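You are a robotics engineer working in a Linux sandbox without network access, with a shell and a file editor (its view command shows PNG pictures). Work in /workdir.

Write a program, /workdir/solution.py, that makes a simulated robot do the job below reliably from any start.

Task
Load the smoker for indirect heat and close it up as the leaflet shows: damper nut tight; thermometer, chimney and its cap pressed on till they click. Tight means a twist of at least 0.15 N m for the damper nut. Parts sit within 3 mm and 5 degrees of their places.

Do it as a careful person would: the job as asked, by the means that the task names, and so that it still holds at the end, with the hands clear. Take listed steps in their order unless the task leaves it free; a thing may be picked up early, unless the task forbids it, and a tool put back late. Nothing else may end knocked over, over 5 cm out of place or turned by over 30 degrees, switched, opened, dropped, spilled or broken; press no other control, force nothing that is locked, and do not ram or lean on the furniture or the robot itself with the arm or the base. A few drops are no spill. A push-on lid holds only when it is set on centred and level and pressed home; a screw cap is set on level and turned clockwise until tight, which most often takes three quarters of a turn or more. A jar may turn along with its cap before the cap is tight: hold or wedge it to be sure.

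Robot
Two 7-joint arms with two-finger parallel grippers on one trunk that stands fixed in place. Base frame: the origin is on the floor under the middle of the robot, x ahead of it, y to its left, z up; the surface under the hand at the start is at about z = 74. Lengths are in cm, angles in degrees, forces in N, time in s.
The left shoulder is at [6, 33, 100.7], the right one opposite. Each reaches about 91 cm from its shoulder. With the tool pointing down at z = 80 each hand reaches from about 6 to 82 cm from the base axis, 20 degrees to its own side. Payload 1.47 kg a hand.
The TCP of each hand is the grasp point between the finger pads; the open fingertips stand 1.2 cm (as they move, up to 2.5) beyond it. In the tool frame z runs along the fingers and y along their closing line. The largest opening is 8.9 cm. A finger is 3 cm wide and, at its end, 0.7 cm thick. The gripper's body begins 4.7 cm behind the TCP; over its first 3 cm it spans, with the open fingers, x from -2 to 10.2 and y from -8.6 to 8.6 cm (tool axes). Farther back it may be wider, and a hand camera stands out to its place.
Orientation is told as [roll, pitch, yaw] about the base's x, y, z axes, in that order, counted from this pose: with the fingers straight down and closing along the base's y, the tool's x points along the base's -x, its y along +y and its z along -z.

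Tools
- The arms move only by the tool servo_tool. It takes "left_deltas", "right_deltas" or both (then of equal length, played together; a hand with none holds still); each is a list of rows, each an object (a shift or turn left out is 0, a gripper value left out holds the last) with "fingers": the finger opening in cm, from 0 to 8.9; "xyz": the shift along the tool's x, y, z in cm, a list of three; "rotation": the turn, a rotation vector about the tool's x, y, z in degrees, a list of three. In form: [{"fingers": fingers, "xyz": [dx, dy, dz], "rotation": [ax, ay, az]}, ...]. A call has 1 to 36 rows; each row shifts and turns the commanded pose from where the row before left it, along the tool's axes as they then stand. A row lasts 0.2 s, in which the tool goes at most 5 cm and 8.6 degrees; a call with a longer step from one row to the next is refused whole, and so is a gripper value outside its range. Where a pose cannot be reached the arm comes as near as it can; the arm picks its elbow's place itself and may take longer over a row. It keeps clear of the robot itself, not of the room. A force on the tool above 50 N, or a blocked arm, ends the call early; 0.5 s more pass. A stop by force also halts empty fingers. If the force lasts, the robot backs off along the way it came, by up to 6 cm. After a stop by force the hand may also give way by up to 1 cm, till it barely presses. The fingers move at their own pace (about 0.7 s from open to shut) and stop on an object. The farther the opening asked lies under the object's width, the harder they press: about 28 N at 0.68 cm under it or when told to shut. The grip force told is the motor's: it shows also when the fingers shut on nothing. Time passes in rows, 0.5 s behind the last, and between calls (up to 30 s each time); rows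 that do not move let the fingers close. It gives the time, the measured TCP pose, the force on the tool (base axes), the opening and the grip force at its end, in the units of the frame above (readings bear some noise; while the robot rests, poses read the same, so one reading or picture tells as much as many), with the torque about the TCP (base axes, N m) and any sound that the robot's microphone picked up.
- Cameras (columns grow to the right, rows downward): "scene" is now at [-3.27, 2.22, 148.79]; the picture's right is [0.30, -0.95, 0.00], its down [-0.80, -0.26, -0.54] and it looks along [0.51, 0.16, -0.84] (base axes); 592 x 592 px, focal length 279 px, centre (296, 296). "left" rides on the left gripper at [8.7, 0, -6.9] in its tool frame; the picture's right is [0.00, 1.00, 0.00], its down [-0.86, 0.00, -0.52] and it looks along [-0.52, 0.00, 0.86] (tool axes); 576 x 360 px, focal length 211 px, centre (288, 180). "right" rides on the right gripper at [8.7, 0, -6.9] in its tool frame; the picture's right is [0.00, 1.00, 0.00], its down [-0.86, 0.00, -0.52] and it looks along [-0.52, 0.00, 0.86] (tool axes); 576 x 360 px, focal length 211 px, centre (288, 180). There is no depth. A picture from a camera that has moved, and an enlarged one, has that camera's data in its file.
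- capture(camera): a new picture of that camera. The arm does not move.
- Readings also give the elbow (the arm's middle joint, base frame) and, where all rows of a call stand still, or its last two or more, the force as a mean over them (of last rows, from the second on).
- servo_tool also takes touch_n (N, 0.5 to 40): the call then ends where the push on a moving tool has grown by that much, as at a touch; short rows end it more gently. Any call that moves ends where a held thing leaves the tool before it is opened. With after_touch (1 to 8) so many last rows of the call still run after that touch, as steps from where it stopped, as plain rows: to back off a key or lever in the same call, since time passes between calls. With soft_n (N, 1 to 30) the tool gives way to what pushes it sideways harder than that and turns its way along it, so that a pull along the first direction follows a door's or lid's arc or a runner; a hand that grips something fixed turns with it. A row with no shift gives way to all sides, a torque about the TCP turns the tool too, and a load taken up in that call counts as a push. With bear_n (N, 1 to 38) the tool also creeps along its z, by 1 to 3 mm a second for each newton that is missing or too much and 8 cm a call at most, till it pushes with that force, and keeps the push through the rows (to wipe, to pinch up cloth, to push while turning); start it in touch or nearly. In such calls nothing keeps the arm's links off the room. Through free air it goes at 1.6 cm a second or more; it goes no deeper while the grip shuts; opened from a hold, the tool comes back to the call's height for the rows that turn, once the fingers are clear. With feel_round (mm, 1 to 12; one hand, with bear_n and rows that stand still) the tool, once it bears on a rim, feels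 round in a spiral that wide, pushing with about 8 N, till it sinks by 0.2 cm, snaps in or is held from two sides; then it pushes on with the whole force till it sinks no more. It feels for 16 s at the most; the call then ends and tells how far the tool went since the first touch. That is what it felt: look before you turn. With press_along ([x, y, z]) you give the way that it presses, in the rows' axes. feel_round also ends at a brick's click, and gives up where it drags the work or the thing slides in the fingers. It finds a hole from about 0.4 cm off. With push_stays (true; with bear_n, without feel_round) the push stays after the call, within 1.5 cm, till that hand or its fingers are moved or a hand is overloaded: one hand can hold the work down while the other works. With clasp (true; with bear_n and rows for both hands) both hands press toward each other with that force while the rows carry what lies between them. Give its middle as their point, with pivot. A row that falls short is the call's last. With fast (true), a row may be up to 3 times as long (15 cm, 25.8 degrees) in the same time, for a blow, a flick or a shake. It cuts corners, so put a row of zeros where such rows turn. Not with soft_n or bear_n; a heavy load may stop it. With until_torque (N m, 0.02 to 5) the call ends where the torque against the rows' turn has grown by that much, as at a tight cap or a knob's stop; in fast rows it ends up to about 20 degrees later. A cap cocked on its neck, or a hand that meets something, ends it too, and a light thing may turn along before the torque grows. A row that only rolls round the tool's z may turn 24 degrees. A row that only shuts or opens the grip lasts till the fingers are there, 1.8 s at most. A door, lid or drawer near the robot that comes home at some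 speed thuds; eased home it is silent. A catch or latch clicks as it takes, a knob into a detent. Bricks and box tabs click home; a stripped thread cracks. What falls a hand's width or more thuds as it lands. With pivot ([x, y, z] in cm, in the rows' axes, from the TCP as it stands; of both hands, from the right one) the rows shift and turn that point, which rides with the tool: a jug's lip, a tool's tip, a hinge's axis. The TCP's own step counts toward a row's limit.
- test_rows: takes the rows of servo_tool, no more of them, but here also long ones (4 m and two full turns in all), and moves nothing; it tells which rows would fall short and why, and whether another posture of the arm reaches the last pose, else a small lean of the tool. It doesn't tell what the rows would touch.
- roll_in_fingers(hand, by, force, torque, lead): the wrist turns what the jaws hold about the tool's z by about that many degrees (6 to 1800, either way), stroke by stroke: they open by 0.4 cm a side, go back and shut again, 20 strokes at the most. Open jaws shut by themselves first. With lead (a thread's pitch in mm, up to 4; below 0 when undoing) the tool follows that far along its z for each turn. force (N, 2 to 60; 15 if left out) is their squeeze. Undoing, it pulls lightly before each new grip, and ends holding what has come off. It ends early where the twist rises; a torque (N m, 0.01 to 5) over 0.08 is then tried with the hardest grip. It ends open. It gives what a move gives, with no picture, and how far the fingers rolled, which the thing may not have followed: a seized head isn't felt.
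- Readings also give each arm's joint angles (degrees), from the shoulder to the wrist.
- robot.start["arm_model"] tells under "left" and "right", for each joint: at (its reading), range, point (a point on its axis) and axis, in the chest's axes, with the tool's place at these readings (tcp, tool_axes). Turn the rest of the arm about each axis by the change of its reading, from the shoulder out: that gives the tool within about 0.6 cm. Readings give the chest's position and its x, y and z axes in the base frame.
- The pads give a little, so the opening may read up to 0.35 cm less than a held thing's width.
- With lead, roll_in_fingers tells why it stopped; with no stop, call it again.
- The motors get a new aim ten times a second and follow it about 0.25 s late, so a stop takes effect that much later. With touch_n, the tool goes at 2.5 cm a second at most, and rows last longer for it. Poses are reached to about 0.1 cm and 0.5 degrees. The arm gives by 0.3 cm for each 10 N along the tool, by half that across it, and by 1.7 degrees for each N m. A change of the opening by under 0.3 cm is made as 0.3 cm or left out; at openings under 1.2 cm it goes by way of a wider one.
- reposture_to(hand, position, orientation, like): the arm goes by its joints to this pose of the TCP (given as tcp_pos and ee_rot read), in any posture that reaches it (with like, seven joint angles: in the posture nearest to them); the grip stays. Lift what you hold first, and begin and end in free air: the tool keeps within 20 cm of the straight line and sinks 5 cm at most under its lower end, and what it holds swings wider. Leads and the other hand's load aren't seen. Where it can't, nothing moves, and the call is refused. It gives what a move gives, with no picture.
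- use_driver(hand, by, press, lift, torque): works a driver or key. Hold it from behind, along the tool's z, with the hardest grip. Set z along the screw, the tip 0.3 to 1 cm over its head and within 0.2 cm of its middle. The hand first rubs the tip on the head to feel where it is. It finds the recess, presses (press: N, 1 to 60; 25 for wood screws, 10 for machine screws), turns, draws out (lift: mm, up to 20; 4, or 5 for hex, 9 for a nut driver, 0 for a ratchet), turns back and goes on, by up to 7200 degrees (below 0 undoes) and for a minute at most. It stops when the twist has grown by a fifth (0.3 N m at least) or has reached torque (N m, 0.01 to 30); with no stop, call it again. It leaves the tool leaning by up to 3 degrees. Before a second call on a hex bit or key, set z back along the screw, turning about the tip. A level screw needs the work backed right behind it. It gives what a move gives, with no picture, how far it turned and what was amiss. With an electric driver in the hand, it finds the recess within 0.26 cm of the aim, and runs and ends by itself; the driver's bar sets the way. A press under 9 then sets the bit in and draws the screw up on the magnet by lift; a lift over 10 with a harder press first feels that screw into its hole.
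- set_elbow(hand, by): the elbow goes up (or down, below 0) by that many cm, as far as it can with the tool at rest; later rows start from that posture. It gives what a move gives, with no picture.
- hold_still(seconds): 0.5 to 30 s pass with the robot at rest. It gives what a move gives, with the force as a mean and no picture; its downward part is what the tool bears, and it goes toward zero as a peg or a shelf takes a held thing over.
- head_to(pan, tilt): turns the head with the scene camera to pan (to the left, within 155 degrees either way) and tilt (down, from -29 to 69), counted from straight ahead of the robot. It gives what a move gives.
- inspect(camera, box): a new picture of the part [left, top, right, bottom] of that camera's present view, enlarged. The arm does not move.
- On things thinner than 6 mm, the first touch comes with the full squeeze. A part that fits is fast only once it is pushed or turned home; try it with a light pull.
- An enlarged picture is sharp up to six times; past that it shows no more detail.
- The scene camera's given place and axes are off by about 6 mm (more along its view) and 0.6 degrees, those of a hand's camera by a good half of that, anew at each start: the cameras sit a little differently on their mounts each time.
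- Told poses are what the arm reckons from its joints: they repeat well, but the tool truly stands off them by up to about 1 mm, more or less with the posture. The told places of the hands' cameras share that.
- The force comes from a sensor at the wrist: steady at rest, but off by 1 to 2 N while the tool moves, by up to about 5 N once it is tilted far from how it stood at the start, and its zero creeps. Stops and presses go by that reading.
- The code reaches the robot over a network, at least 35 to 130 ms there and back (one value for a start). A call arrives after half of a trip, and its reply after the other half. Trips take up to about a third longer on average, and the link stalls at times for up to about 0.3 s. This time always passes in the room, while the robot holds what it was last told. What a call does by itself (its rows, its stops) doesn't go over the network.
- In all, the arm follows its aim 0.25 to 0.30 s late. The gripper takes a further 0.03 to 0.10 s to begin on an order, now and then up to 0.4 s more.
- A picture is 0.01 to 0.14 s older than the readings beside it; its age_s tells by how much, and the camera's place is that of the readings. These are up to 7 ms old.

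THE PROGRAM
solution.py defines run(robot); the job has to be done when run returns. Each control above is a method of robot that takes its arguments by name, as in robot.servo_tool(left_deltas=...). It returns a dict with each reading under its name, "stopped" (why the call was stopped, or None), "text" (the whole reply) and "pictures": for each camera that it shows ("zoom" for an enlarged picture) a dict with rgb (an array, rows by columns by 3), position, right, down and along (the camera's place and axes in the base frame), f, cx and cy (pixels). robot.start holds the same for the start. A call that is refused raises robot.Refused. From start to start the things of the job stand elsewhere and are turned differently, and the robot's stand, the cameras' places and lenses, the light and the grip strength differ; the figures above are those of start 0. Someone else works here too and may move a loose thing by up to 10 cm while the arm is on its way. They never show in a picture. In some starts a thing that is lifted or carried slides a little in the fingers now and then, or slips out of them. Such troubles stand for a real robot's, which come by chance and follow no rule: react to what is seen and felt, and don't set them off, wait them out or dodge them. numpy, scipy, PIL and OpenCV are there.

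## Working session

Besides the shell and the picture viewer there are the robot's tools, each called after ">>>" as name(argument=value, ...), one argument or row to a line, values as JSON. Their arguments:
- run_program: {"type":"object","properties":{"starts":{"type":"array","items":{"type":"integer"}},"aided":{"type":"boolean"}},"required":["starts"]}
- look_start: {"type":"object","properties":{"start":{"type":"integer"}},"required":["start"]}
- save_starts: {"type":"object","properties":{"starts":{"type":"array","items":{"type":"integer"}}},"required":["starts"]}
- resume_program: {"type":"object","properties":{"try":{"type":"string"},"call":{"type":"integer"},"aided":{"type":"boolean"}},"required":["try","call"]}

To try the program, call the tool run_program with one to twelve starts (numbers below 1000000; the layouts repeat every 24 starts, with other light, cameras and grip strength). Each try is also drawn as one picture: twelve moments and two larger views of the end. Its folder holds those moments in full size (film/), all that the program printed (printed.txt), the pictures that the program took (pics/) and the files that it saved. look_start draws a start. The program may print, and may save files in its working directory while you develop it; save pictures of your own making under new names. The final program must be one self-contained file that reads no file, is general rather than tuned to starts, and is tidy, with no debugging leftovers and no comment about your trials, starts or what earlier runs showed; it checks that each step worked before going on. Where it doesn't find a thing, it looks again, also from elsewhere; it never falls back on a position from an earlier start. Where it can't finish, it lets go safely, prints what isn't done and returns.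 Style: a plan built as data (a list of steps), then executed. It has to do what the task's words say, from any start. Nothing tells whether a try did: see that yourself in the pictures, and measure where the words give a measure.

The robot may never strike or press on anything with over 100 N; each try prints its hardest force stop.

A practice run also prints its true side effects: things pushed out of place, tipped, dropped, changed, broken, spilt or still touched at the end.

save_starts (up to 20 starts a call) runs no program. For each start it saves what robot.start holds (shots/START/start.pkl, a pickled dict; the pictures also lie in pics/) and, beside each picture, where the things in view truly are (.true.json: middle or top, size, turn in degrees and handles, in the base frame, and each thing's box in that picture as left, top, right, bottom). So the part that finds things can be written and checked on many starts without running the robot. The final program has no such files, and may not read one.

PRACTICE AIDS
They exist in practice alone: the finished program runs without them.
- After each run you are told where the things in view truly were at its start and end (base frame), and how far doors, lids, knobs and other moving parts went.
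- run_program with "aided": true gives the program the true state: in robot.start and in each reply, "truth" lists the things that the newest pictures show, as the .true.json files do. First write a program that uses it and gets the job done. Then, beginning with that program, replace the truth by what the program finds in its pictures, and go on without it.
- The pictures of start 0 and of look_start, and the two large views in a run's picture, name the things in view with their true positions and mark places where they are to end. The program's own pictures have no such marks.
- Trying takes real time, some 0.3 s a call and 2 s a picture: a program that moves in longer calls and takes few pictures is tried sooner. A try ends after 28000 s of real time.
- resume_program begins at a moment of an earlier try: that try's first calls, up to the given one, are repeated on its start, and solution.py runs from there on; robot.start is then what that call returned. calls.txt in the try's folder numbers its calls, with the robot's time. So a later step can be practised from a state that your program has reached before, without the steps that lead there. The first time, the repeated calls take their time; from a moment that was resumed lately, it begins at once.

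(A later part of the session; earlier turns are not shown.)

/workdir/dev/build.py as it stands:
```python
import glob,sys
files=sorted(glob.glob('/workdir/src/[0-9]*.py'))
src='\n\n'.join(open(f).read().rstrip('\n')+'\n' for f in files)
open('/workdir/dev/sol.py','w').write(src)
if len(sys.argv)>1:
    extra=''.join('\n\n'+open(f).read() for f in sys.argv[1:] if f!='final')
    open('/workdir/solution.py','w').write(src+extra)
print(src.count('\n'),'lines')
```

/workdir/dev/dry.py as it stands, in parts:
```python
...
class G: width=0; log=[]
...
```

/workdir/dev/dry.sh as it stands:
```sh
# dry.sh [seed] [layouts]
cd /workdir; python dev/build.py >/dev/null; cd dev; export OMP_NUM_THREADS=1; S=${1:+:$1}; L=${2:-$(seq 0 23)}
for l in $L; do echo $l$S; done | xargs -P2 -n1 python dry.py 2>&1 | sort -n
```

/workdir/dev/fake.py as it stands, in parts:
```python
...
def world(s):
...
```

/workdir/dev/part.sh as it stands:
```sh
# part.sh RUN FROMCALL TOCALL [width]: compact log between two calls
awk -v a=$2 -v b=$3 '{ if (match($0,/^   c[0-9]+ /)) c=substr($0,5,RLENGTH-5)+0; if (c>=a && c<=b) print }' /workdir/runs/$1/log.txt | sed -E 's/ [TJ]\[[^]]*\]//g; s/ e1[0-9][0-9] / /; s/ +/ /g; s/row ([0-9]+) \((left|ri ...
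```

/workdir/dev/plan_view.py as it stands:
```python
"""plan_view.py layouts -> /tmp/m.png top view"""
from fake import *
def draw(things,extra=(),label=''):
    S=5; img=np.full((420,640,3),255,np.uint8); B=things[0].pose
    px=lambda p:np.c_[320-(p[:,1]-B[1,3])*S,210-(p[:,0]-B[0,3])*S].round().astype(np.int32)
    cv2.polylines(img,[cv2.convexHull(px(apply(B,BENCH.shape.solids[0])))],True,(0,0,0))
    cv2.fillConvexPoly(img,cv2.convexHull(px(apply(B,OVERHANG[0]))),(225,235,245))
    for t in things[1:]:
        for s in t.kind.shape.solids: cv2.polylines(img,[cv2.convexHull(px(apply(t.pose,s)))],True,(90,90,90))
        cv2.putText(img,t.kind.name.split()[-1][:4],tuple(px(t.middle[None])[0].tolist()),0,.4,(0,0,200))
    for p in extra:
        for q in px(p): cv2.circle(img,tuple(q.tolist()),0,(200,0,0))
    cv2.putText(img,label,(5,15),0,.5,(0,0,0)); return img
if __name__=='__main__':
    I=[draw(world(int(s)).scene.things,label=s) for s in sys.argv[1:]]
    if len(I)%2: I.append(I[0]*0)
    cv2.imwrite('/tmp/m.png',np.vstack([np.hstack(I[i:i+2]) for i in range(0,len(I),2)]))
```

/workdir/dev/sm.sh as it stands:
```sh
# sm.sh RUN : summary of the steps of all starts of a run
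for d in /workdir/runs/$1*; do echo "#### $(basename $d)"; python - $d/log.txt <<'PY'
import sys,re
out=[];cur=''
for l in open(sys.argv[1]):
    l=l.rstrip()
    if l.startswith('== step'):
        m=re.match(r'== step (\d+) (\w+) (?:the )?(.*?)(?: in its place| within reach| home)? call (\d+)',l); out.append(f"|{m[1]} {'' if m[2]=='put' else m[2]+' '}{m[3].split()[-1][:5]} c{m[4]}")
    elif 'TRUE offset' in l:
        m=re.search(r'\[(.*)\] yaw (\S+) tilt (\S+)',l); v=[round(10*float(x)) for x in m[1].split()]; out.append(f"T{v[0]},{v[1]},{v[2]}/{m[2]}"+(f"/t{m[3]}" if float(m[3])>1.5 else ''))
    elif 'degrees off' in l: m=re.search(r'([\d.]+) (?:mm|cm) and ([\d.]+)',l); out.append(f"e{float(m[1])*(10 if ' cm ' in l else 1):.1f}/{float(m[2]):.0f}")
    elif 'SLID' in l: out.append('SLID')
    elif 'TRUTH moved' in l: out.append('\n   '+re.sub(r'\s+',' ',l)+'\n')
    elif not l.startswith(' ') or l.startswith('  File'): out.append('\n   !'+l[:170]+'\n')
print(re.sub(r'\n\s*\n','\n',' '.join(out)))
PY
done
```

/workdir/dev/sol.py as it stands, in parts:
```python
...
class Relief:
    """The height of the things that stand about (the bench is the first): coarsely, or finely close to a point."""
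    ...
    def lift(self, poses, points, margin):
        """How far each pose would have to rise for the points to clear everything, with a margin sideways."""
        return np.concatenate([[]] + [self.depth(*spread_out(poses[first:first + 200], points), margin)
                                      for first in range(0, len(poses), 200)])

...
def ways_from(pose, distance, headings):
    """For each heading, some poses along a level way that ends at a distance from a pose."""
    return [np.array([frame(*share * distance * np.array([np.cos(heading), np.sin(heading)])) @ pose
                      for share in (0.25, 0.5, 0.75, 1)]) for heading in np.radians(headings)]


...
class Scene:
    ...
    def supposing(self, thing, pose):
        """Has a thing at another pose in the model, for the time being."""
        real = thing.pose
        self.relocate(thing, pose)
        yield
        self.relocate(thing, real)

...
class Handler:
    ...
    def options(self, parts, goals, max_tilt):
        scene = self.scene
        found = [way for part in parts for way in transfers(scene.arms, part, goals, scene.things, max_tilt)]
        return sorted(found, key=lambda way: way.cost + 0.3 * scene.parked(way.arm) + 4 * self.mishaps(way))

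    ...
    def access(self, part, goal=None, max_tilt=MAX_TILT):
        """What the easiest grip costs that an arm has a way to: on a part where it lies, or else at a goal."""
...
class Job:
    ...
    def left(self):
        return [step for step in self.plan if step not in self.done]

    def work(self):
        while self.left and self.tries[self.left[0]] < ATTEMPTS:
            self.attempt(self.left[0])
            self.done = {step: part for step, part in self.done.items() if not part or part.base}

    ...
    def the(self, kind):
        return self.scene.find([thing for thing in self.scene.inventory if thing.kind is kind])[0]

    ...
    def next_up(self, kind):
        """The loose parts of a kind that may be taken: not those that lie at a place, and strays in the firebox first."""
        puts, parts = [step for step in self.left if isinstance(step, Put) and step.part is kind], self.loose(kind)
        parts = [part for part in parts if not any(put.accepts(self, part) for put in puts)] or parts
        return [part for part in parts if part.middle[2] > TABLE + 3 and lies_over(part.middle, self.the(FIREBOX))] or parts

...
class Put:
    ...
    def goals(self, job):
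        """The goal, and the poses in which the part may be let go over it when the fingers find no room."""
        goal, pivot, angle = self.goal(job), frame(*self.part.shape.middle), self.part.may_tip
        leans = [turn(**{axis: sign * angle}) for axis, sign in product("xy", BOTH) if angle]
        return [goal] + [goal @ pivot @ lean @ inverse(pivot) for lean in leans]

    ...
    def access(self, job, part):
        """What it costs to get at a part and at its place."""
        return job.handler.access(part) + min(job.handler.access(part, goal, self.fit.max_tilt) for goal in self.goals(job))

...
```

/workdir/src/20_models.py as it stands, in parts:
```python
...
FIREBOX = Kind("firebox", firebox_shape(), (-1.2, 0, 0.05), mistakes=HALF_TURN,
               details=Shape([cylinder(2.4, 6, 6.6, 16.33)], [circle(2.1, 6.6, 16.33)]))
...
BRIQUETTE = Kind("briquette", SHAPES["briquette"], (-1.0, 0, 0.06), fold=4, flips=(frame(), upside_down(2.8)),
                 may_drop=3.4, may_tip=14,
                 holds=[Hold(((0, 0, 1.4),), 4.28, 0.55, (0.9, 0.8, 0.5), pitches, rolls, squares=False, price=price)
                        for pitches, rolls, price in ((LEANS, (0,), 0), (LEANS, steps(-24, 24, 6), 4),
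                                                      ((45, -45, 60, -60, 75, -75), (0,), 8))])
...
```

```bash
cd /workdir; cat dev/dry.py; cat dev/hook.py; cat dev/e1.py dev/e6.py; cat dev/sm.sh dev/part.sh; cat src/20_models.py | sed -n 1,266p
```

```text
"""whole job on a kinematic fake robot, no vision. dry.py [-v] layout[:seed] ..."""
from fake import *
import io,contextlib,traceback
V='-v' in sys.argv
class G: width=0; log=[]
def servo_tool(s,**k):
    if k.get('touch_n')==2.5: return {**s.read(),'stopped':'touch'}
    for h in HANDS:
        for row in k.get(h+'_deltas',[]):
            s.rows+=1; s.P[h]=s.P[h]@twist(np.r_[row.get('xyz',[0,0,0]),row.get('rotation',[0,0,0])])
            if 'fingers' in row: s.w[h]=max(row['fingers'],G.width)
    return {**s.read(),'heard':'snap' if k.get('bear_n',0)>10 else None}
Fake.servo_tool=servo_tool
Fake.roll_in_fingers=lambda s,**k:{**s.read(),'stopped':'torque asked for'}
Arm.look=lambda *a,**k:None
def refit(s,t,*a,**k): t.support=1; t.views=(1,); return True
Scene.refit=refit; Scene.survey=lambda *a:None; sol.trace_of=lambda *a:None
Scene.examine=lambda s,t:(s.look_round(t.middle,t.kind.shape.radius+3*t.kind.small,2+t.kind.small),setattr(t,'views',(1,)))
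Handler.check_load=lambda *a:None; Landing.sight=lambda s:None
def wrap(cls,name,before=None,after=None):
    f=getattr(cls,name)
    def g(*a,**k):
        if before: before(*a,**k)
        r=f(*a,**k)
        if after: after(r,*a,**k)
        return r
    setattr(cls,name,g)
def short(k): return k.name.split()[-1][:5]
def desc(x): return f"{short(x.part.kind)} {x.arm.name[0]} c{x.cost:.1f}"+(f' d{x.drop:.1f}' if x.drop else '')+f' t{tilt_of(x.origin@x.grip@DOWN):.0f}/{tilt_of(x.goal@x.carry@DOWN):.0f}'+(f' tip{tilt_of(x.goal):.0f}' if tilt_of(x.goal)>1 else '')
def onpick(s,x):
    G.width=x.hold.width
    if V or x.cost>(19 if x.part.kind is BRIQUETTE else 7): G.log.append(desc(x))
wrap(Handler,'pick',onpick,lambda *a:setattr(G,'width',0))
wrap(Handler,'grip_in_place',lambda s,p,h,*a:setattr(G,'width',h.width),lambda *a:setattr(G,'width',0))
wrap(Handler,'set_aside',lambda s,x,**k:(x.cost>4.6 or x.part.kind not in(CAP,PIPE)) and G.log.append('STAGE '+desc(x)))
wrap(Handler,'slide_firebox',lambda s,b,g:G.log.append(f'SLIDE {(g-b.pose)[:2,3].round(1)} at {len(G.job.done)}'))
wrap(Handler,'reach',None,lambda r,s,p,g,c,o,*a:(tilt_of(r[1]@DOWN)>(15 if p.kind is BRIQUETTE else 1)) and G.log.append(f'reach {short(p.kind)} o{o} t{tilt_of(r[1]@DOWN):.0f}'))
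_verify=Put.verify
def verify(step,job,part,arm,*a):
    if part.kind is BRIQUETTE:
        part.base=job.the(step.onto)
        try: job.handler.drag(part,step.seat(job,part))
        except Setback as e: G.log.append(str(e))
    return _verify(step,job,part,arm,*a)
Put.verify=verify
_feel=Handler.feel_top
def feel_top(s,part,arms):
    z,arm=_feel(s,part,arms); s.n=getattr(s,'n',0)+1
    return (0 if part.kind is PIPE else 2.6 if s.n==1 else 2.8),arm
Handler.feel_top=feel_top
def shuffle(job,seed):
    """moves loose things about a little, as other layouts might"""
    rng=np.random.default_rng(seed); T=job.scene.inventory; B=T[0].pose
    for t in T[1:]:
        if t.kind is BOARD: continue
        for _ in range(20):
            big=t.kind is FIREBOX; m=frame(*t.middle[:2]); new=frame(*rng.uniform(-1,1,2)*(0.5 if big else 5))@m@frame(yaw=rng.uniform(-1,1)*(12 if big else 180 if t.kind.small else 30))@inverse(m)@t.pose
            c=apply(inverse(B)@new,t.kind.shape.hull)
            rel=Relief([o for o in T if o is not t],new[:3,3])
            if np.abs(c[:,0]).max()<31 and np.abs(c[:,1]).max()<47 and not ((c[:,0]>21.9)&(np.abs(c[:,1])<22.4)).any() and c[:,2].min()<.1 and rel.lift(new[None],t.kind.shape.surface,1.5)[0]<.05: t.pose=new; break
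if __name__=='__main__':
  sol.ATTEMPTS=2
  for arg in [a for a in sys.argv[1:] if a!='-v']:
    s,*seed=map(int,arg.split(':')); job=G.job=world(s); G.log=[]; G.width=0; t0=time.time(); out=io.StringIO()
    if seed: shuffle(job,seed[0])
    with contextlib.redirect_stdout(out): job.work(); job.retire()
    bad=[l for l in out.getvalue().split('\n') if l and 'degrees off' not in l and 'cap stood' not in l and 'upside down' not in l]
    print(arg,f'{time.time()-t0:.0f}s rows {job.scene.arms[0].robot.rows}','; '.join(G.log+bad),'LEFT %d %s'%(len(job.left),[t.middle.round() for t in job.scene.inventory if t.kind is job.left[0].part][:1]) if job.left else '',flush=True)
# ---- dev hook (never in the final file)
import sys, pickle, time, traceback, os
np.set_printoptions(precision=2,suppress=True,linewidth=200)
NAMES={'smoker firebox':FIREBOX,'charcoal basket':BASKET,'charcoal briquette':BRIQUETTE,'hickory stick':STICK,'heat baffle':BAFFLE,'drip pan':PAN,'cooking grate':GRATE,'peppered brisket piece':MEAT,'smoker lid':LID,'vent damper':DAMPER,'grease cup':CUP,'damper nut':NUT,'lid thermometer':THERMOMETER,'chimney pipe':PIPE,'chimney cap':CAP,'fittings board':BOARD}
class Dev: n=0; v=0; job=None; truth=None; depth=0; t=0
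LAST={}
def watch():
    held=[a.load.kind for a in Dev.job.arms if a.load] if Dev.job else []
    for x in Dev.truth:
        k=NAMES.get(x['name']); c=np.array(x['centre']); old=LAST.setdefault(x['name'],[]); most={BRIQUETTE:6,STICK:2}.get(k,1)
        if not k: continue
        d=[length(c-o) for o in old]
        if k in held or Dev.job and any(t.kind is k and t.base and length(t.middle-c)<1.5 for t in Dev.job.things) and len(old)==most==1 and min(d)>3: LAST[x['name']]=[]
        elif len(old)<most and min(d,default=9)>1: old.append(c)
        elif d and min(d)>0.35:
            seen=[np.array(y['centre']) for y in Dev.truth if y['name']==x['name']]
            i=min(range(len(old)),key=lambda i:d[i]+99*any(length(old[i]-q)<.35 for q in seen))
            print(f"  TRUTH moved {x['name']} {old[i]} -> {c} tilt {x['tilt']} call {Dev.n}"); old[i]=c
class Spy:
    def __init__(s,r): s._r=r; s.start=r.start; s.Refused=r.Refused
    def __getattr__(s,name):
        f=getattr(s._r,name)
        def g(**k):
            r=f(**k); Dev.n+=1; Dev.t=r.get('time_s',Dev.t)
            if r.get('truth'):
                Dev.truth=r['truth']; watch()
            if r.get('heard') and name in('test_rows','capture','inspect'): print('HEARD in',name,r['heard'],Dev.n)
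            if name=='test_rows':
                if 'short' in r['text']: print('   test:',r['text'][:260])
            elif name not in('capture','inspect'):
                h=k.get('hand') or ('left' if 'left_deltas' in k else 'right'); rows=k.get(h+'_deltas',[])
                opt={a:(np.round(b,2).tolist() if a=='press_along' else b) for a,b in k.items() if not a.endswith('deltas') and a not in('hand','press_along')}
                ex=[l for l in r['text'].split('\n') if not l.startswith(('left_','right_','chest','head','time_s','stopped','stops so','truth')) and 'joints allow' not in l]
                st=(r['stopped'] or '').replace('the force on the tool changed by as much as was asked; the commanded pose now lies on the row\'s line, as far along as the tool got','TOUCH').replace('stopped in ','')
                print(f"   c{Dev.n} {Dev.t:.0f}s {h[0]} {name if name!='servo_tool' else len(rows)} {opt or ''} p{r[h+'_tcp_pos']} r{r[h+'_ee_rot']} F{r[h+'_contact_force']} T{r[h+'_ft_torque']} w{r[h+'_grip_width']} g{r[h+'_gripper_force']} J{np.round(r[h+'_joint angles']).astype(int).tolist()} e{r[h+'_elbow'][2]:.0f} {st} {ex or ''}".replace(', ',','))
            return r
        return g
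_View=View.__init__
def vinit(s,picture,camera,opening):
    _View(s,picture,camera,opening); Dev.v+=1; s.id=Dev.v; s.path=os.path.abspath(f'v{Dev.v:03d}.pkl')
    j=Dev.job; hand=[a.name for a in j.arms if a.camera is camera][0]
    pickle.dump(dict(picture={k:(cv2.imencode('.png',v)[1] if k=='rgb' else v) for k,v in picture.items()},hand=hand,shift=camera.shift,offset=camera.offset,opening=opening,things=[(t.kind.name,t.pose) for t in j.things],truth=Dev.truth,call=Dev.n),open(f'v{Dev.v:03d}.pkl','wb'))
View.__init__=vinit
def truth_of(t):
    c=[x for x in Dev.truth or [] if NAMES.get(x['name']) is t.kind]
    if not c: return ''
    x=min(c,key=lambda x:length(np.array(x['centre'])-t.middle)); m=t.middle-([0,0,1.25] if t.kind is FIREBOX else 0)
    return f" | truth d{m-np.array(x['centre'])} yaw {x['yaw']} tilt {x['tilt']}"
_fit=fit
def fit(things,views,*a,**k):
    if Dev.depth or len(things)!=1 or not views: return _fit(things,views,*a,**k)
    t=things[0]; m0=t.middle; p0=t.pose; _fit(things,views,*a,**k)
    print(f"  fit v{','.join(str(v.id) for v in views)} {t.kind.name} sup {t.support:.2f} at{t.middle} yaw {yaw_of(t.pose):.1f} tilt {tilt_of(t.pose):.1f} d{t.middle-m0} r{motion_of(t.pose@inverse(p0))[3:].round(1)}{truth_of(t)}")
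    with open('fits.pkl','ab') as f: pickle.dump(([v.id for v in views],t.kind.name,p0,t.pose,t.support),f)
def quiet(name,after):
    f=globals()[name]
    def g(*a,**k):
        Dev.depth+=1; t0=time.process_time()
        try: r=f(*a,**k)
        finally: Dev.depth-=1
        after(r,a,time.process_time()-t0); return r
    globals()[name]=g
def tell(t): return f"{t.kind.name} {t.middle} yaw {yaw_of(t.pose):.0f} tilt {tilt_of(t.pose):.0f} sup {t.support:.2f}"
quiet('search',lambda r,a,dt:print(f'  search {len(a[0])} least {a[-1]} {dt:.1f}s:','; '.join(tell(t) for t in r)))
quiet('hunt',lambda r,a,dt:print(f'  hunt v{[v.id for v in a[1]]} {dt:.1f}s:','; '.join(tell(t) for t in sorted(r,key=lambda t:-t.support)[:6])))
def pf(r,a,dt):
    print(f'  freely v{[v.id for v in a[1]]} {dt:.1f}s',tell(a[0]),truth_of(a[0]))
    with open('fits.pkl','ab') as f: pickle.dump(([v.id for v in a[1]],a[0].kind.name,a[0].pose,a[0].pose,a[0].support),f)
quiet('pose_freely',pf)
_choose=Handler.choose
def choose(s,parts,goals,mt):
    t0=time.process_time(); r=_choose(s,parts,goals,mt); part=r.part if r else parts[0]
    print(f'  choose {time.process_time()-t0:.1f}s',tell(part),r and f"{r.arm.name} cost {r.cost:.2f} open {r.opening:.1f} drop {r.drop:.2f} tilts {tilt_of(part.pose@r.grip@DOWN):.0f}/{tilt_of(r.goal@r.carry@DOWN):.0f}/{tilt_of(r.goal):.0f} tip{apply(r.grip,[0,0,fingertip(r.hold.width)])} to {r.goal[:3,3]}"); return r
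_check=Handler.check_load
def check(s,arm,view):
    t=arm.load; m=t.kind.shape.middle; p0=arm.load_pose; Dev.depth+=1; b=support_of(t,visible_edges(t,[view],s.scene.things))
    try: _check(s,arm,view)
    finally: Dev.depth-=1
    c=[x for x in Dev.truth or [] if NAMES.get(x['name']) is t.kind]; tr=''
    if c:
        x=min(c,key=lambda x:length(np.array(x['centre'])-t.middle)); tr=f" | true{apply(inverse(view.tool),x['centre'])} tilt {x['tilt']} (est {tilt_of(t.pose):.0f})"
    print(f"  load v{view.id} {t.kind.name} at{apply(arm.load_pose,m)} s{b:.2f} {f'SLID d{apply(arm.load_pose,m)-apply(p0,m)} r{motion_of(arm.load_pose@inverse(p0))[3:].round(1)}' if p0 is not arm.load_pose else ''}{tr}")
Handler.check_load=check
_slide=Handler.slide_firebox
def slide_firebox(s,b,g): print('SLIDE firebox',(g-b.pose)[:2,3]); return _slide(s,b,g)
Handler.slide_firebox=slide_firebox
Handler.choose=choose
_refit=Scene.refit
def refit(s,t,views,*a,**k):
    m0=t.middle; Dev.depth+=1
    try: r=_refit(s,t,views,*a,**k)
    finally: Dev.depth-=1
    print(f"  refit v{','.join(str(v.id) for v in views)} {t.kind.name} {'' if r else 'GONE '}s{t.support:.2f} n{len(t.views)} at{t.middle} yaw {yaw_of(t.pose):.1f} tilt {tilt_of(t.pose):.1f} d{t.middle-m0}{truth_of(t)}"); return r
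Scene.refit=refit
_init=Job.__init__
def init(s,*a): _init(s,*a); Dev.job=s.scene; Dev.J=s
Job.__init__=init
def state(job):
    I=job.scene.inventory
    return dict(things=[(t.kind.name,t.pose,t.support,I.index(t.base) if t.base else None,t.found,[getattr(v,'path',None) for v in t.views]) for t in I],cams=[(a.camera.shift,a.camera.offset,a.camera.certainty) for a in job.scene.arms],done={PLAN.index(s):I.index(t) if t else None for s,t in job.done.items()},home=[I.index(t) for t in I if t.fast],sided=[I.index(t) for t in I if t.sided],lane=[t.pose for t in job.handler.lane],call=Dev.n,v=Dev.v)
_attempt=Job.attempt
def attempt(s,step):
    i=PLAN.index(step); n=s.tries[step]+1
    print(f'== step {i} {step} call {Dev.n} t {Dev.t} real {time.time()-Dev.t0:.0f}'); pickle.dump(state(s),open(f"state{i}{'' if n==1 else '_%d'%n}.pkl",'wb'))
    return _attempt(s,step)
Job.attempt=attempt
for _c in (Survey,Put,Centre,Fetch,PushBack,Tighten,TryOn,Press):
    def _w(f):
        def g(*a):
            try: return f(*a)
            except Setback: raise
            except Exception: traceback.print_exc(file=sys.stdout); raise
        return g
    _c.perform=_w(_c.perform)
_verify=Put.measure
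def verify(step,s,part,*a,**k):
    try: return _verify(step,s,part,*a,**k)
    finally:
        c=[x for x in Dev.truth or [] if NAMES.get(x['name']) is part.kind]; b=[x for x in Dev.truth or [] if NAMES.get(x['name']) is step.onto]
        if c and b:
            x=min(c,key=lambda x:length(np.array(x['centre'])-part.middle)); B=[t for t in s.scene.inventory if t.kind is step.onto][0]
            P=nearest_turn(B.kind,frame(*b[0]['centre'][:2],b[0]['foot_top_z'][0],b[0]['yaw']),B.pose)@frame(-B.kind.shape.middle[0])
            d=apply(inverse(P),x['centre'])-step.place-[0,0,x['size'][2]/2]
            print(f"  TRUE offset {part.kind.name} {d} yaw {(x['yaw']-b[0]['yaw']+45)%90-45:.0f} tilt {x['tilt']}")
Put.measure=verify
def restore(robot,path):
    st=pickle.load(open(path,'rb'))
    s0=pickle.load(open(os.path.dirname(path)+'/start0.pkl','rb')); pickle.dump(s0,open('start0.pkl','wb'))
    now=robot._r.hold_still(seconds=.5); robot.start={**s0,**{k:v for k,v in now.items() if k!='pictures'}}
    job=Job(robot,PLAN); sc=job.scene; I=sc.inventory; seen={}
    for a,c in zip(sc.arms,st['cams']): a.camera.shift,a.camera.offset,a.camera.certainty=c
    def view(p):
        if p not in seen:
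            d=pickle.load(open(p,'rb')); d['picture']['rgb']=cv2.imdecode(d['picture']['rgb'],1); v=seen[p]=View.__new__(View); _View(v,d['picture'],sc.arms[d['hand']=='right'].camera,d['opening']); v.id=-int(p[-7:-4]); v.path=p
        return seen[p]
    for t,x in zip(I,st['things']): t.pose,t.support,t.base,t.found,t.views=x[1],x[2],None if x[3] is None else I[x[3]],x[4],[view(p) for p in x[5]]
    job.done={PLAN[i]:None if j is None else I[j] for i,j in st['done'].items()}; [setattr(I[j],a,True) for a,k in(('fast','home'),('sided','sided')) for j in st.get(k,[])]; job.handler.lane=[Thing(FIREBOX,p) for p in st.get('lane',[])]
    Dev.n=st['call']+1; return job
_run=run
def run(robot):
    sys.stdout=open('log.txt','w',buffering=1); Dev.t0=time.time(); robot=Spy(robot)
    if 'arm_model' in robot.start: pickle.dump({k:({h:{a:b for a,b in p.items() if a!='rgb'} for h,p in v.items()} if k=='pictures' else v) for k,v in robot.start.items()},open('start0.pkl','wb'))
    try: globals().get('experiment',_run)(robot)
    except Exception: traceback.print_exc(file=sys.stdout)
    print('END calls',Dev.n,'t',Dev.t,'real',round(time.time()-Dev.t0))
ATTEMPTS=4
ATTEMPTS=5
START=int(os.getcwd().split('start')[-1]) if 'start' in os.getcwd() else -1
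def flip_test(job):
    sc=job.scene; arm=sc.arms[0]; sc.park(sc.arms[1]); sc.park(arm)
    print('FLIP TEST')
    arm.call('reposture_to',hand='left',position=[30.45,0.28,100],orientation=[0,0,-135],like=[12,36,58,107,144,-58,-49])
< truncated lines 221-264 >
... asked lies this far under the width
    depths: tuple                 # how far the fingertips pass the point, best first
    pitches: tuple = (0,)         # turns of the tool about the closing line
    rolls: tuple = (0,)           # turns of the tool about its x
    spins: tuple = (0,)           # turns of the grip about the part's z
    slant: float = 0.0            # how the faces that are gripped lean about the tool's x
    sides: tuple = (0,)           # how far beside the middle of the pads the point lies
    squares: bool = True          # whether the pads undo a roll by turning the part to face them
    price: float = 0.0            # how much worse it is than the part's best hold


@dataclass(eq=False)
class Kind:
    name: str
    shape: Shape
    tone: tuple = (0, 0, 0)       # log brightness, log red/green and log blue/green against the bench
    fold: int = 1                 # how often it looks the same in one turn about z; 0 if it is round
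    flips: tuple = (np.eye(4),)   # other turns that leave it looking the same
    rests: tuple = (np.eye(4),)   # how it may lie on a level surface, upright first
    mistakes: tuple = (np.eye(4),)    # poses that a first search may take for its own
    details: Shape = None         # the features that tell those apart
    hollow: Shape = None          # what stands in the gripper's way, where that is less than the shape
    holds: tuple = ()
    may_drop: float = 0.0         # how far over its place it may be let go if the fingers find no room
    may_tip: float = 0.0          # and by what angle off level
    straddle: float = 0.0         # the opening of the fingertips that touch its top

    @cached_property
    def symmetries(self):
        turns = self.fold or 24
        return np.array([flip @ frame(yaw=360 * k / turns) for flip in self.flips for k in range(turns)])

    @cached_property
    def falls(self):
        """How it may lie on uneven ground or after a fall, but for its yaw."""
        tilts = np.arange(22.5, 91 if len(self.flips) > 1 else 181, 22.5) if self.small else (12, 25, 40)
        spins = range(0, 360 // self.fold, 45) if self.fold else (0,)
        return [lying(self.shape, 0), *(lying(self.shape, tilt, spin) for tilt, spin in product(tilts, spins))]

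    @property
    def small(self):
        return self.shape.radius < 4


def lying(shape, tilt, spin=0):
    """The pose of a shape that is spun and tilted and rests on z = 0, with its middle over the origin."""
    pose = turn(y=tilt) @ frame(yaw=spin) @ frame(*-shape.middle)
    return raised(pose, -apply(pose, shape.corners)[:, 2].min())


def upside_down(height):
    return frame(z=height) @ turn(y=180)


def vent_holes(x, z):
    return [circle(0.52, z, x + dx, dy, 16) for dx, dy in ((1.6, 0), (-1.6, 0), (0, 1.6), (0, -1.6))]


def firebox_shape():
    lip = walls([(13.5 + out, 9 + out, z)
                 for out, z in ((0.55, 11.3), (0.55, 12.28), (0.35, 12.28), (0.13, 11.75), (0.13, 11.3))])
    body = walls([(13.5 - t, 9 - t, z) for t in (0, 0.3) for z in (2.6, 11.47)])
    rails = [block(-11, 11, 8.1 * s, 8.7 * s, 9.4, 9.77) for s in BOTH]
    guide = (0.2, 2.9), (0.62, 2.9), (0.62, 9.3), (0.42, 9.3), (0.2, 8.6)
    guides = [np.array([[x * t, y * s, z] for y in (7.4, 8.7) for x, z in guide]) for s in BOTH for t in BOTH]
    floor, ring = block(-13.2, 13.2, -8.7, 8.7, 2.6, 2.9), cylinder(2.4, 6, 6.6, 16.33)
    return Shape(lip + body + rails + guides + [floor, ring], [circle(2.1, 6.6, 16.33)], spacing=0.4)


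def lid_shape():
    body = np.vstack([oblong(13.5, 9, 0), oblong(13.5, 9, 1.2), oblong(12.37, 7.85, 6.17)])
    stud, socket = cylinder(0.25, 6.17, 8.3, -7.5, 0, 16), cylinder(0.86, 6.17, 8.17, 6.6, -4.2)
    collar, handle = cylinder(1.55, 6.17, 7.55, 8.8, 4), block(-0.87, 0.87, -4.92, 4.92, 8.8, 10.3)
    marks = vent_holes(-7.5, 6.17) + [circle(0.25, 8.17, 6.6, -4.2, 12), circle(1.3, 7.55, 8.8, 4)]
    return Shape([body, stud, socket, collar, handle], marks)


def basket_shape():
    rim = walls([(5.4 - t, 7.75 - t, z) for t in (0, 0.3) for z in (0, 2.12)])
    dividers = [block(-5.1, 5.1, y - 0.12, y + 0.12, 0, 1.5) for y in (2.48, -2.48)]
    floor, tab = block(-5.3, 5.3, -7.6, 7.6, 0, 0.4), block(-0.12, 0.12, -1.6, 1.6, 1, 5.92)
    return Shape(rim + dividers + [block(-0.12, 0.12, -7.45, 7.45, 0, 1.5), floor, tab])


def grate_shape():
    bars = [rod((1.42 * k, -8.3, 0.29), (1.42 * k, 8.3, 0.29), 0.12) for k in range(-9, 10)]
    sides = [rod((-13, 8.36 * s, 0.28), (13, 8.36 * s, 0.28), 0.16) for s in BOTH]
    posts = [rod((0, 3.03 * s, 0.3), (0, 3.03 * s, 3), 0.2) for s in BOTH]
    return Shape(bars + sides + posts + [rod((0, -2.4, 3.52), (0, 2.4, 3.52), 0.2)], spacing=0.8)


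def cap_shape():
    hat = np.vstack([cylinder(2.4, 1.95, 2.76), circle(0.48, 3.6)])
    return Shape([cylinder(1.55, 0, 0.96), cylinder(1.96, 0.96, 1.17), cylinder(1.24, 1.17, 1.95), hat])


def steps(first, last, step):
    return tuple(sorted(np.arange(first, last + step / 2, step), key=abs))


PIPE_LENGTH = 5.3
SHAPES = {
    "board": Shape([block(-12.2, 12.2, -2.75, 2.75, 0, 0.8), cylinder(0.9, 0.8, 3, 3),
                    *(cylinder(0.24, 0.8, 1.8, x, sides=12) for x in (-2.9, -9.25))]),
    "briquette": Shape([lump(2.12, 2.12, 1.4, 0.69, 0.47)]),
    "meat": Shape([lump(2.85, 6, 2, 0.58, 0.63)]),
    "baffle": Shape([block(-0.14, 0.14, -8, 8, 0, 6.34), block(-1.3, 1.3, -5, 5, 0, 0.3)]),
    "pan": Shape([np.vstack([oblong(5.36, 7.68, 4.17, 1.25), oblong(4.87, 7.25, 0, 1)])]),
    "grate": grate_shape(),
    "cup": Shape([cylinder(1.96, 0, 4.5), cylinder(2.35, 2.24, 2.66)], [circle(1.8, 4.5)]),
    "damper": Shape([cylinder(2.64, 0, 0.8, sides=12)], vent_holes(0, 0.8) + [circle(0.37, 0.8, sides=12)]),
    "nut": Shape([cylinder(0.75, 0, 0.55), cylinder(1.3, 0.55, 1.6)], [circle(0.3, 1.6, sides=12)]),
    "thermometer": Shape([cylinder(0.22, 0, 2.05, sides=12), cylinder(1.95, 2.05, 2.9), cylinder(2.15, 2.9, 3.1)],
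                         [circle(1.89, 3.1)]),
    "pipe": Shape([cylinder(1.95, 0, PIPE_LENGTH)], [circle(1.65, 0), circle(1.65, PIPE_LENGTH)]),
    "cap": cap_shape(),
}
HALF_TURN = (frame(), frame(yaw=180))
LEANS, ANY_PITCH, ANY_SIDE = steps(-30, 30, 10), steps(-165, 180, 15), (0, 0.9, -0.9)

# The bench, with its origin in the middle of its top: the shelf and leaflet over it, and what stands round it.
OVERHANG = [block(21.9, 32.8, -22.4, 22.4, 15.5, 16.9),
            np.vstack([block(22.7, 32.8, -21, 21, 17, 17), block(32, 32.8, -21, 21, 47, 47)])]
BENCH_EDGES = walls([(32.8 + t, 49 + t, 0) for t in (-0.3, 0.6)])
SURROUNDINGS = Kind("surroundings", Shape([
    block(32.8, 60, -120, 120, 0, 90), block(-18, 12, 55.5, 80, 0, 6.5), block(13, 33, 66, 120, 0, 32),
    block(-33, 13, 77, 120, 0, 16), block(10, 24, -120, -55, 0, 20)], spacing=50))
PILLARS = Kind("pillars of the arms", Shape([cylinder(8, 0, 110, 6, 33 * s, 12) for s in BOTH], spacing=50))

BENCH = Kind("bench", Shape([block(-32.8, 32.8, -49, 49, -3, 0), *OVERHANG], spacing=1.0))
BOARD = Kind("fittings board", SHAPES["board"], (0, 0.25, -0.3), mistakes=HALF_TURN,
             details=Shape([cylinder(0.9, 0.8, 3, 3)]))
FIREBOX = Kind("firebox", firebox_shape(), (-1.2, 0, 0.05), mistakes=HALF_TURN,
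               details=Shape([cylinder(2.4, 6, 6.6, 16.33)], [circle(2.1, 6.6, 16.33)]))
BASKET = Kind("charcoal basket", basket_shape(), (0.2, 0, 0.06), fold=2,
              holds=[Hold(((0, 0, 5),), 0.27, 1, (1.5, 1, 0.6), LEANS, spins=(90,))])
BRIQUETTE = Kind("briquette", SHAPES["briquette"], (-1.0, 0, 0.06), fold=4, flips=(frame(), upside_down(2.8)),
                 may_drop=3.4, may_tip=14,
                 holds=[Hold(((0, 0, 1.4),), 4.28, 0.55, (0.9, 0.8, 0.5), pitches, rolls, squares=False, price=price)
                        for pitches, rolls, price in ((LEANS, (0,), 0), (LEANS, steps(-24, 24, 6), 4),
                                                      ((45, -45, 60, -60, 75, -75), (0,), 8))])
STICK = Kind("hickory stick", Shape([block(-1.18, 1.18, -4.48, 4.48, 0, 2.36)]), (-0.05, 0.21, -0.29), fold=2, may_drop=1.6,
             flips=[frame(z=1.18) @ turn(y=90 * k) @ frame(z=-1.18) for k in range(4)],
             holds=[Hold(tuple((0, y, 1.2) for y in (0, 1.8, -1.8, 3.6, -3.6)), 2.4, 1, depths, LEANS, rolls, (90,))
                    for depths, rolls in (((0.7, 0.1, -0.5), (0, 10, -10)), ((0.7, 0.15, -0.2), (20, -20)),
                                          ((-0.05,), (25, -25)))])
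PAN = Kind("drip pan", SHAPES["pan"], (0.4, 0, 0.08), fold=2,
           hollow=Shape(walls([(5.3 - t, 7.65 - t, z) for t in (0, 0.2) for z in (0, 4.2)])),
           holds=[Hold(((5.22 * s, 0, 3.2),), 0.27, 1, (1.3, 0.8, 0.4), LEANS, spins=(90,), slant=-5 * s) for s in BOTH])
BAFFLE = Kind("heat baffle", SHAPES["baffle"], (-0.1, 0, 0.04), fold=2,
              holds=[Hold(tuple((0, y, 5.4) for y in steps(-4, 4, 2)), 0.27, 1, (1.5, 1, 0.5), LEANS, steps(-12, 12, 6), (90,))])
GRATE = Kind("cooking grate", SHAPES["grate"], (-0.1, 0, 0.02), fold=2,
             mistakes=[frame(1.42 * k) for k in range(-2, 3)], details=Shape(SHAPES["grate"].solids[-3:]),
             holds=[Hold(((0, 0, 3.57),), 0.5, 1, (1.4, 1), LEANS, spins=(90,))])
MEAT = Kind("brisket", SHAPES["meat"], (-0.63, 0.55, -0.03), fold=2, may_drop=0.3,
            holds=[Hold(tuple((0, y, 2) for y in steps(-1, 1, 1)), 5.72, 0.3, (1.4, 1, 0.6), LEANS, steps(-18, 18, 6), (90,),
                        squares=False)])
LID = Kind("lid", lid_shape(), (-0.75, 0.62, 0.03), mistakes=HALF_TURN,
           holds=[Hold(((0, 0, 9.6),), 1.8, 2, (1.5, 1), LEANS, spins=(90, 270))])
CUP = Kind("grease cup", SHAPES["cup"], (-0.6, 0, 0.03), fold=0, may_drop=1.7,
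           holds=[Hold(((0, 0, 3.9),), 3.92, 0.55, (1, 0.7, 0.4, 0), steps(-172.5, 180, 7.5), sides=ANY_SIDE)])
DAMPER = Kind("vent damper", SHAPES["damper"], (-0.2, 0, 0.04), fold=4, flips=(frame(), upside_down(0.8)),
              holds=[Hold(((0, 0, 0.4),), 5.1, 0.6, (0.25, 0.05, -0.15), steps(-40, 40, 10), spins=(15, 45, 75), sides=ANY_SIDE)])
NUT = Kind("damper nut", SHAPES["nut"], (-0.45, 0.2, -0.75), fold=0, rests=(frame(), lying(SHAPES["nut"], 50)),
           holds=[Hold(((0, 0, 1.1),), 2.58, 0.6, (0.65, 0.3, 0), ANY_PITCH, sides=ANY_SIDE)])
THERMOMETER = Kind("thermometer", SHAPES["thermometer"], (0.15, 0, 0.03), fold=0,
                   rests=(frame(), lying(SHAPES["thermometer"], 49)),
                   holds=[Hold(((0, 0, 2.7),), 4.3, 1, (0.9, 0.6, 0.3), ANY_PITCH)])
PIPE = Kind("chimney pipe", SHAPES["pipe"], (-0.25, 0, 0.05), fold=0, flips=(frame(), upside_down(PIPE_LENGTH)),
            rests=(frame(), lying(SHAPES["pipe"], 90)), straddle=2.5,
            holds=[Hold(((0, 0, 3.6), (0, 0, 2.7)), 3.9, 1, (1.2, 0.7, 0.35), steps(-172.5, 180, 7.5)),
                   Hold(((0, 0, PIPE_LENGTH / 2),), PIPE_LENGTH, 1, (0.8, 0.2, -0.6), slant=90)])
CAP = Kind("chimney cap", SHAPES["cap"], (-0.86, 0, 0.03), fold=0, rests=(frame(), lying(SHAPES["cap"], 66)),
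           holds=[Hold(((0, 0, 2.35),), 4.75, 1, (1, 0.7, 0.4), ANY_PITCH)])


@dataclass(eq=False)
class Thing:
    kind: Kind
    pose: np.ndarray
    support: float = 0.0          # how well its edges showed when it was last fitted
    base: "Thing" = None          # what it has been put in or on
    found: bool = True
    lost_at: np.ndarray = None    # where it was last missed
    fast: bool = False            # whether it has clicked into place
    sided: bool = False           # whether its like ends have been told apart
    views: tuple = ()             # the best views of it since it last moved
    trace: tuple = None           # its edges as the camera of the hand that holds it has seen them

    @property
    def middle(self):
        return apply(self.pose, self.kind.shape.middle)

    @property
    def stack(self):
        """What it rests on, from the bottom up, and itself."""
        return [*(self.base.stack if self.base else []), self]


def nearest_turn(kind, pose, like):
    """Of the poses in which a part looks the same as in the given one, the nearest to another."""
    if kind.fold:
        turns = pose @ kind.symmetries
    else:
        turns = np.array([pose @ flip @ frame(yaw=yaw_of(inverse(pose @ flip) @ like)) for flip in kind.flips])
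    return turns[np.argmax(np.einsum("nij,ij->n", turns[:, :3, :3], like[:3, :3]))]


# The gripper, in the tool frame.

def fingertip(opening):
    """How far the fingertips stand beyond the TCP."""
    return np.sqrt(5.5 ** 2 - (opening / 2 - 0.86) ** 2) - 2.96


def finger_solids(opening):
    tip, half = fingertip(opening), opening / 2
    swing = np.arcsin((half - 0.9) / 5.5) + np.radians(23)
    knuckle = np.array([3.5 + 5.1 * np.sin(swing), -9.1 + 5.1 * np.cos(swing)])
    disc = circle(0.62, 0, sides=8)[:, :2]
    pad = [(half + y, tip - z) for y, z in ((0, 0), (0.7, 0), (1.4, 1.2), (1.4, 3.9), (0, 4.3))]
    links = [*pad[3:], (half + 2.5, tip - 5), *(disc + (half + 2.6, tip - 6.1)), *(disc + knuckle), (3.5, -9.1)]
    return [np.array([[x * width, y * side, z] for y, z in section for x in BOTH])
            for section, width in ((pad, 1.5), (links, 1.3)) for side in BOTH]


def finger_edges(opening):
    """Points on the outline of the fingers as the hand camera sees it, and the directions there."""
    tip, half = fingertip(opening), opening / 2
    lines = np.array([((-1, half, tip - 0.2), (1, half, tip - 0.2)), ((-1.37, half, tip - 0.4), (-1.37, half, tip - 3.6)),
                      ((1.36, half + 0.25, tip), (1.36, half + 0.5, tip)),
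                      ((1.5, half + 0.78, tip - 0.3), (1.5, half + 0.78, tip - 1.1))])
    start, end = np.concatenate([lines, lines * (1, -1, 1)]).transpose(1, 0, 2)
    return np.linspace(start, end, 8).reshape(-1, 3), np.tile(unit(end - start), (8, 1))


@lru_cache
def finger_points(opening):
    """Points on the fingers, and coarser ones on the rest of the hand."""
    solids = finger_solids(opening)
    return (np.vstack([skin(solid, 0.3) for solid in solids[:2]]),
            np.vstack([skin(solid, 1.0) for solid in solids[2:]] + [HAND_POINTS]))


def hand_points(opening):
    """Coarse points all over the hand."""
    fingers, rest = finger_points(round(opening, 1))
    return np.vstack([fingers[::8], rest])


PALM = np.vstack([block(-2.4, 2.4, -4.2, 4.2, -4.4, -4.4), block(-3.7, 3.7, -5.2, 5.2, -7, -7)])
HAND_SOLIDS = [PALM, block(-3.7, 3.7, -5.2, 5.2, -15.4, -7), block(-5.7, -3.3, -1.8, 1.8, -11.7, -8),
               np.vstack([block(7.4, 10.9, -1.5, 1.5, -9.8, -7.4), block(8.8, 9.9, -1.5, 1.5, -6.4, -6.4),
                          block(3, 3, -1.5, 1.5, -14, -9)]),
               cylinder(4.7, -30, -15.4, sides=16)]
HAND_POINTS = np.vstack([skin(solid, spacing) for solid, spacing in zip(HAND_SOLIDS, (1, 2, 1.2, 1, 3.5))])
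CAMERA_MOUNT = np.array([[0, -0.8557, -0.5174, 8.67], [1, 0, 0, 0], [0, -0.5174, 0.8557, -6.9], [0, 0, 0, 1]])
```

```bash
cd /workdir; python dev/build.py; python dev/plan_view.py 14; sh dev/dry.sh "" "14"
```

```text
2579 lines
14 7s rows 294 Trying to put the briquette in its place: there is no way to grip the briquette.; Trying to put the briquette in its place: there is no way to grip the briquette. LEFT 32 [array([47., 36., 75.])]
```

View /tmp/m.png

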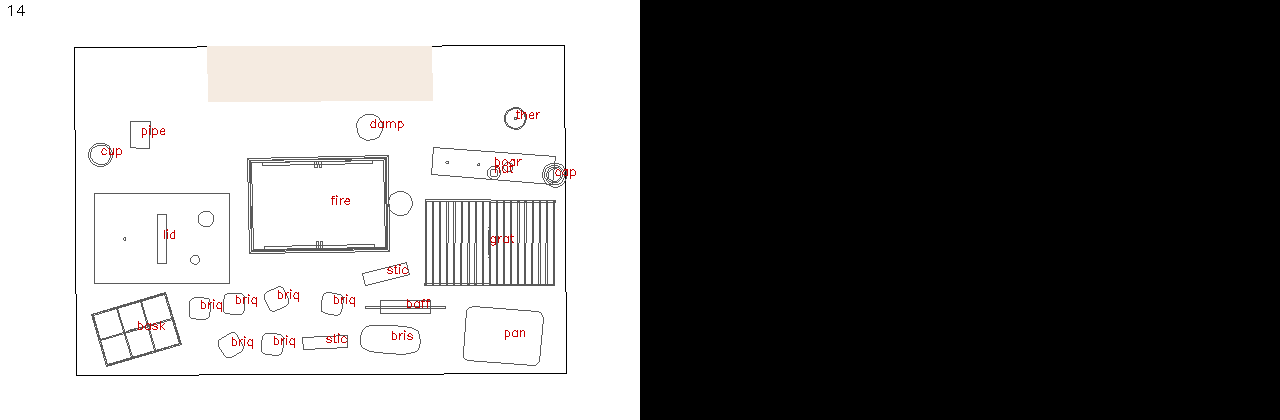

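```bash
cd /workdir/dev; cat > x7.py <<'EOF'
import dry
from dry import *
sol.ATTEMPTS=1
job=G.job=world(14); G.log=[]
job.work()
step=job.left[0]; h=job.handler; sc=job.scene; box=job.the(FIREBOX)
parts=job.next_up(BRIQUETTE); print([p.middle for p in parts])
print('options',len(h.options(parts,step.goals(job),35)), [ (o.arm.name,round(o.cost,1)) for o in h.options(parts,step.goals(job),35)[:10]])
print('access part',h.access(parts[0]),[h.access(parts[0],g,35) for g in step.goals(job)])
relief = Relief([thing for thing in sc.things if box not in thing.stack])
footprint = box.kind.shape.surface * (1, 1, 0) + (0, 0, 0.1)
for d in (4,8,12,16):
    for hd,way in zip((180,160,200,140,220),ways_from(box.pose,d,(180,160,200,140,220))):
        ok=relief.lift(way,footprint,0.5).max()
        with sc.supposing(box,way[-1]):
            print(d,hd,round(ok,2),[round(h.access(parts[0],g,35),1) for g in step.goals(job)] if ok<=0 else '')
EOF
python x7.py
```

```text
The charcoal basket is 0.00 cm and 0.0 degrees off its place.
Trying to put the briquette in its place: there is no way to grip the briquette.
[array([47.08, 36.2 , 75.4 ]), array([39.73, 30.  , 75.4 ]), array([47.99, 29.32, 75.4 ]), array([39.91, 21.64, 75.4 ]), array([48.98, 20.84, 75.4 ]), array([47.98,  9.67, 75.4 ])]
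options 0 []
access part 0.0224991746221644 [np.float64(6.960197013740736), np.float64(6.955950994071902), np.float64(7.0284834591517775), np.float64(6.871102707119414), 20]
4 180 2.26 
4 160 2.26 
4 200 2.26 
4 140 -0.1 [np.float64(6.6), np.float64(6.4), np.float64(6.4), np.float64(6.3), 20]
4 220 2.26 
8 180 2.68 
8 160 2.64 
8 200 2.59 
8 140 6.07 
8 220 2.26 
12 180 6.24 
12 160 6.24 
12 200 6.24 
12 140 7.45 
12 220 2.68 
16 180 6.24 
16 160 6.24 
16 200 6.24 
16 140 8.07 
16 220 6.24 
```

```bash
cd /workdir; sh dev/part.sh 028_start15 1030 1085 260; grep -h "cap stood" runs/*/log.txt | head -30
```

```text
 c1030 1610s r 8 {'touch_n': 4} p[62.41,-17.11,82.31] r[-0.2,0.2,-68.8] F[0.0,-1.1,0.6] w6.56 g0.0 
 c1031 1611s r 4 {'touch_n': 4} p[62.36,-17.11,80.87] r[-0.2,0.2,-69.3] F[0.0,-0.4,0.6] w6.56 g0.1 
 refit v285 chimney cap s0.85 n5 at[ 62.36 -17.12 76.51] yaw 6.0 tilt 0.3 d[ 0.01 0. -0. ]
 c1033 1614s r 7 {'touch_n': 4} p[62.41,-17.13,78.4] r[-0.2,0.2,-68.8] F[0.1,-0.6,0.7] w6.56 g0.1 
 c1034 1615s r 2 p[62.42,-17.12,78.43] r[-0.2,0.2,-68.8] F[0.2,-0.3,1.1] w4.75 g24.0 
 c1036 1616s r 3 p[62.38,-17.11,79.35] r[-0.2,0.2,-68.8] F[-0.3,-0.6,0.4] w4.75 g24.2 
 c1037 1617s r 3 p[62.37,-17.17,82.47] r[-0.2,0.2,-68.8] F[0.2,-1.0,0.3] w4.75 g24.1 
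 load v287 chimney cap at[0.02 0. 1.92] s0.88 
 c1040 1622s r 22 p[49.43,-0.74,104.72] r[0.2,0.1,-74.8] F[-0.3,-0.4,0.4] w4.75 g24.0 
 load v288 chimney cap at[0.02 0. 1.92] s0.84 
 c1042 1624s r 2 p[49.44,-0.75,104.71] r[0.2,0.1,-74.8] F[-0.1,-0.4,0.4] w4.75 g24.1 
 c1043 1625s r 5 {'touch_n': 3} p[49.43,-0.84,102.91] r[0.2,0.1,-74.8] F[0.0,-0.7,0.4] w4.75 g24.4 
 c1044 1626s r 4 {'touch_n': 3} p[49.49,-0.79,101.46] r[-0.1,-0.1,-75.0] F[0.1,-0.6,0.4] w4.75 g24.9 
 load v289 chimney cap at[0.02 0. 1.92] s0.87 
 c1046 1630s r 13 {'touch_n': 3} p[49.53,-0.77,99.89] r[-0.2,-0.1,-75.1] F[-0.2,-0.5,1.3] w4.75 g24.1 row 13: TOUCH 
 c1047 1631s r 2 p[49.52,-0.86,99.86] r[-0.2,-0.1,-75.1] F[0.0,-0.5,0.7] w5.32 g0.1 
 c1048 1633s r 4 p[49.5,-0.79,101.92] r[-0.1,-0.1,-75.0] F[0.5,-0.4,0.4] w5.32 g0.0 
 c1049 1634s r 4 p[49.49,-0.79,107.87] r[-0.2,-0.1,-75.0] F[0.5,-0.6,0.7] w5.32 g0.1 
 refit v290 chimney cap s0.88 n1 at[49.52 -0.86 97.84] yaw -89.9 tilt 0.0 d[-0. -0.1 0. ]
The chimney cap is 0.10 cm and 0.0 degrees off its place.
 c1052 1637s r 7 p[49.53,-0.87,108.11] r[-0.1,-0.1,-75.1] F[0.5,-1.0,0.8] w0.0 g22.2 
 c1053 1638s r 4 p[49.57,-0.85,103.92] r[0.2,0.2,-74.6] F[0.5,-0.6,0.8] w0.0 g22.8 
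 c1054 1640s r 7 {'touch_n': 2.5} p[49.48,-0.82,102.92] r[0.2,-0.2,-75.0] F[-0.2,-0.5,0.5] w0.0 g22.1 
 c1055 1648s r 35 {'touch_n': 2.5} p[49.48,-0.84,102.26] r[-0.2,0.3,-75.0] F[0.2,-0.5,2.1] w0.0 g22.3 
 c1056 1650s r 36 {'touch_n': 2.5} p[49.48,-0.84,102.26] r[-0.2,0.3,-75.0] F[0.3,-0.6,1.8] w0.0 g22.7 row 9: TOUCH 
 c1057 1651s r 3 p[49.5,-0.88,103.46] r[-0.2,0.3,-75.0] F[0.2,-0.8,0.3] w0.0 g22.2 ['heard: snap']
 c1058 1653s r 4 p[49.48,-0.85,108.46] r[-0.2,0.3,-75.0] F[0.1,-0.5,0.7] w0.0 g22.3 
== step 31 press the chimney pipe home call 1058 t 1652.8 real 2336
 c1060 1654s r 4 p[49.46,-0.88,108.14] r[-0.3,-0.2,-75.0] F[0.1,-0.7,0.8] w0.0 g22.3 
 c1061 1656s r 4 p[49.55,-0.86,103.9] r[0.2,-0.3,-75.0] F[0.0,-0.9,0.8] w0.0 g22.3 
 c1062 1658s r 14 {'touch_n': 2.5} p[49.6,-0.73,102.27] r[0.2,0.0,-74.7] F[0.1,-0.8,1.0] w0.0 g22.6 row 10: TOUCH 
 c1063 1660s r 5 {'bear_n': 16} p[49.72,-0.64,102.21] r[0.8,0.3,-74.7] F[-0.2,-1.1,16.1] w0.0 g21.8 
 c1064 1662s r 5 {'bear_n': 26} p[49.68,-0.64,102.14] r[0.9,0.3,-74.7] F[-4.1,-4.6,25.8] w0.0 g21.2 ['heard: snap']
 c1065 1663s r 3 p[49.67,-0.65,102.15] r[0.7,0.1,-74.7] F[0.6,-0.1,9.4] w0.0 g22.1 
 c1066 1664s r 3 p[49.53,-0.8,102.78] r[0.2,0.2,-74.7] F[-0.1,-0.4,0.4] w0.0 g22.2 
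 c1067 1665s r 3 p[49.58,-0.77,103.99] r[0.2,0.2,-74.7] F[0.2,-0.7,0.7] w0.0 g22.2 
 c1068 1666s r 4 p[49.59,-0.74,108.99] r[0.2,0.2,-74.7] F[0.1,-0.3,0.3] w0.0 g22.5 
== step 33 press the chimney cap home call 1068 t 1666.5 real 2367
 c1070 1672s r 26 p[25.98,-52.05,110.09] r[-0.2,0.2,-99.8] F[-0.2,-0.4,0.7] w0.0 g22.6 
END calls 1070 t 1672.4 real 2374
The chimney cap stood 2.66 cm over the chimney pipe.
The chimney cap stood 2.66 cm over the chimney pipe.
```

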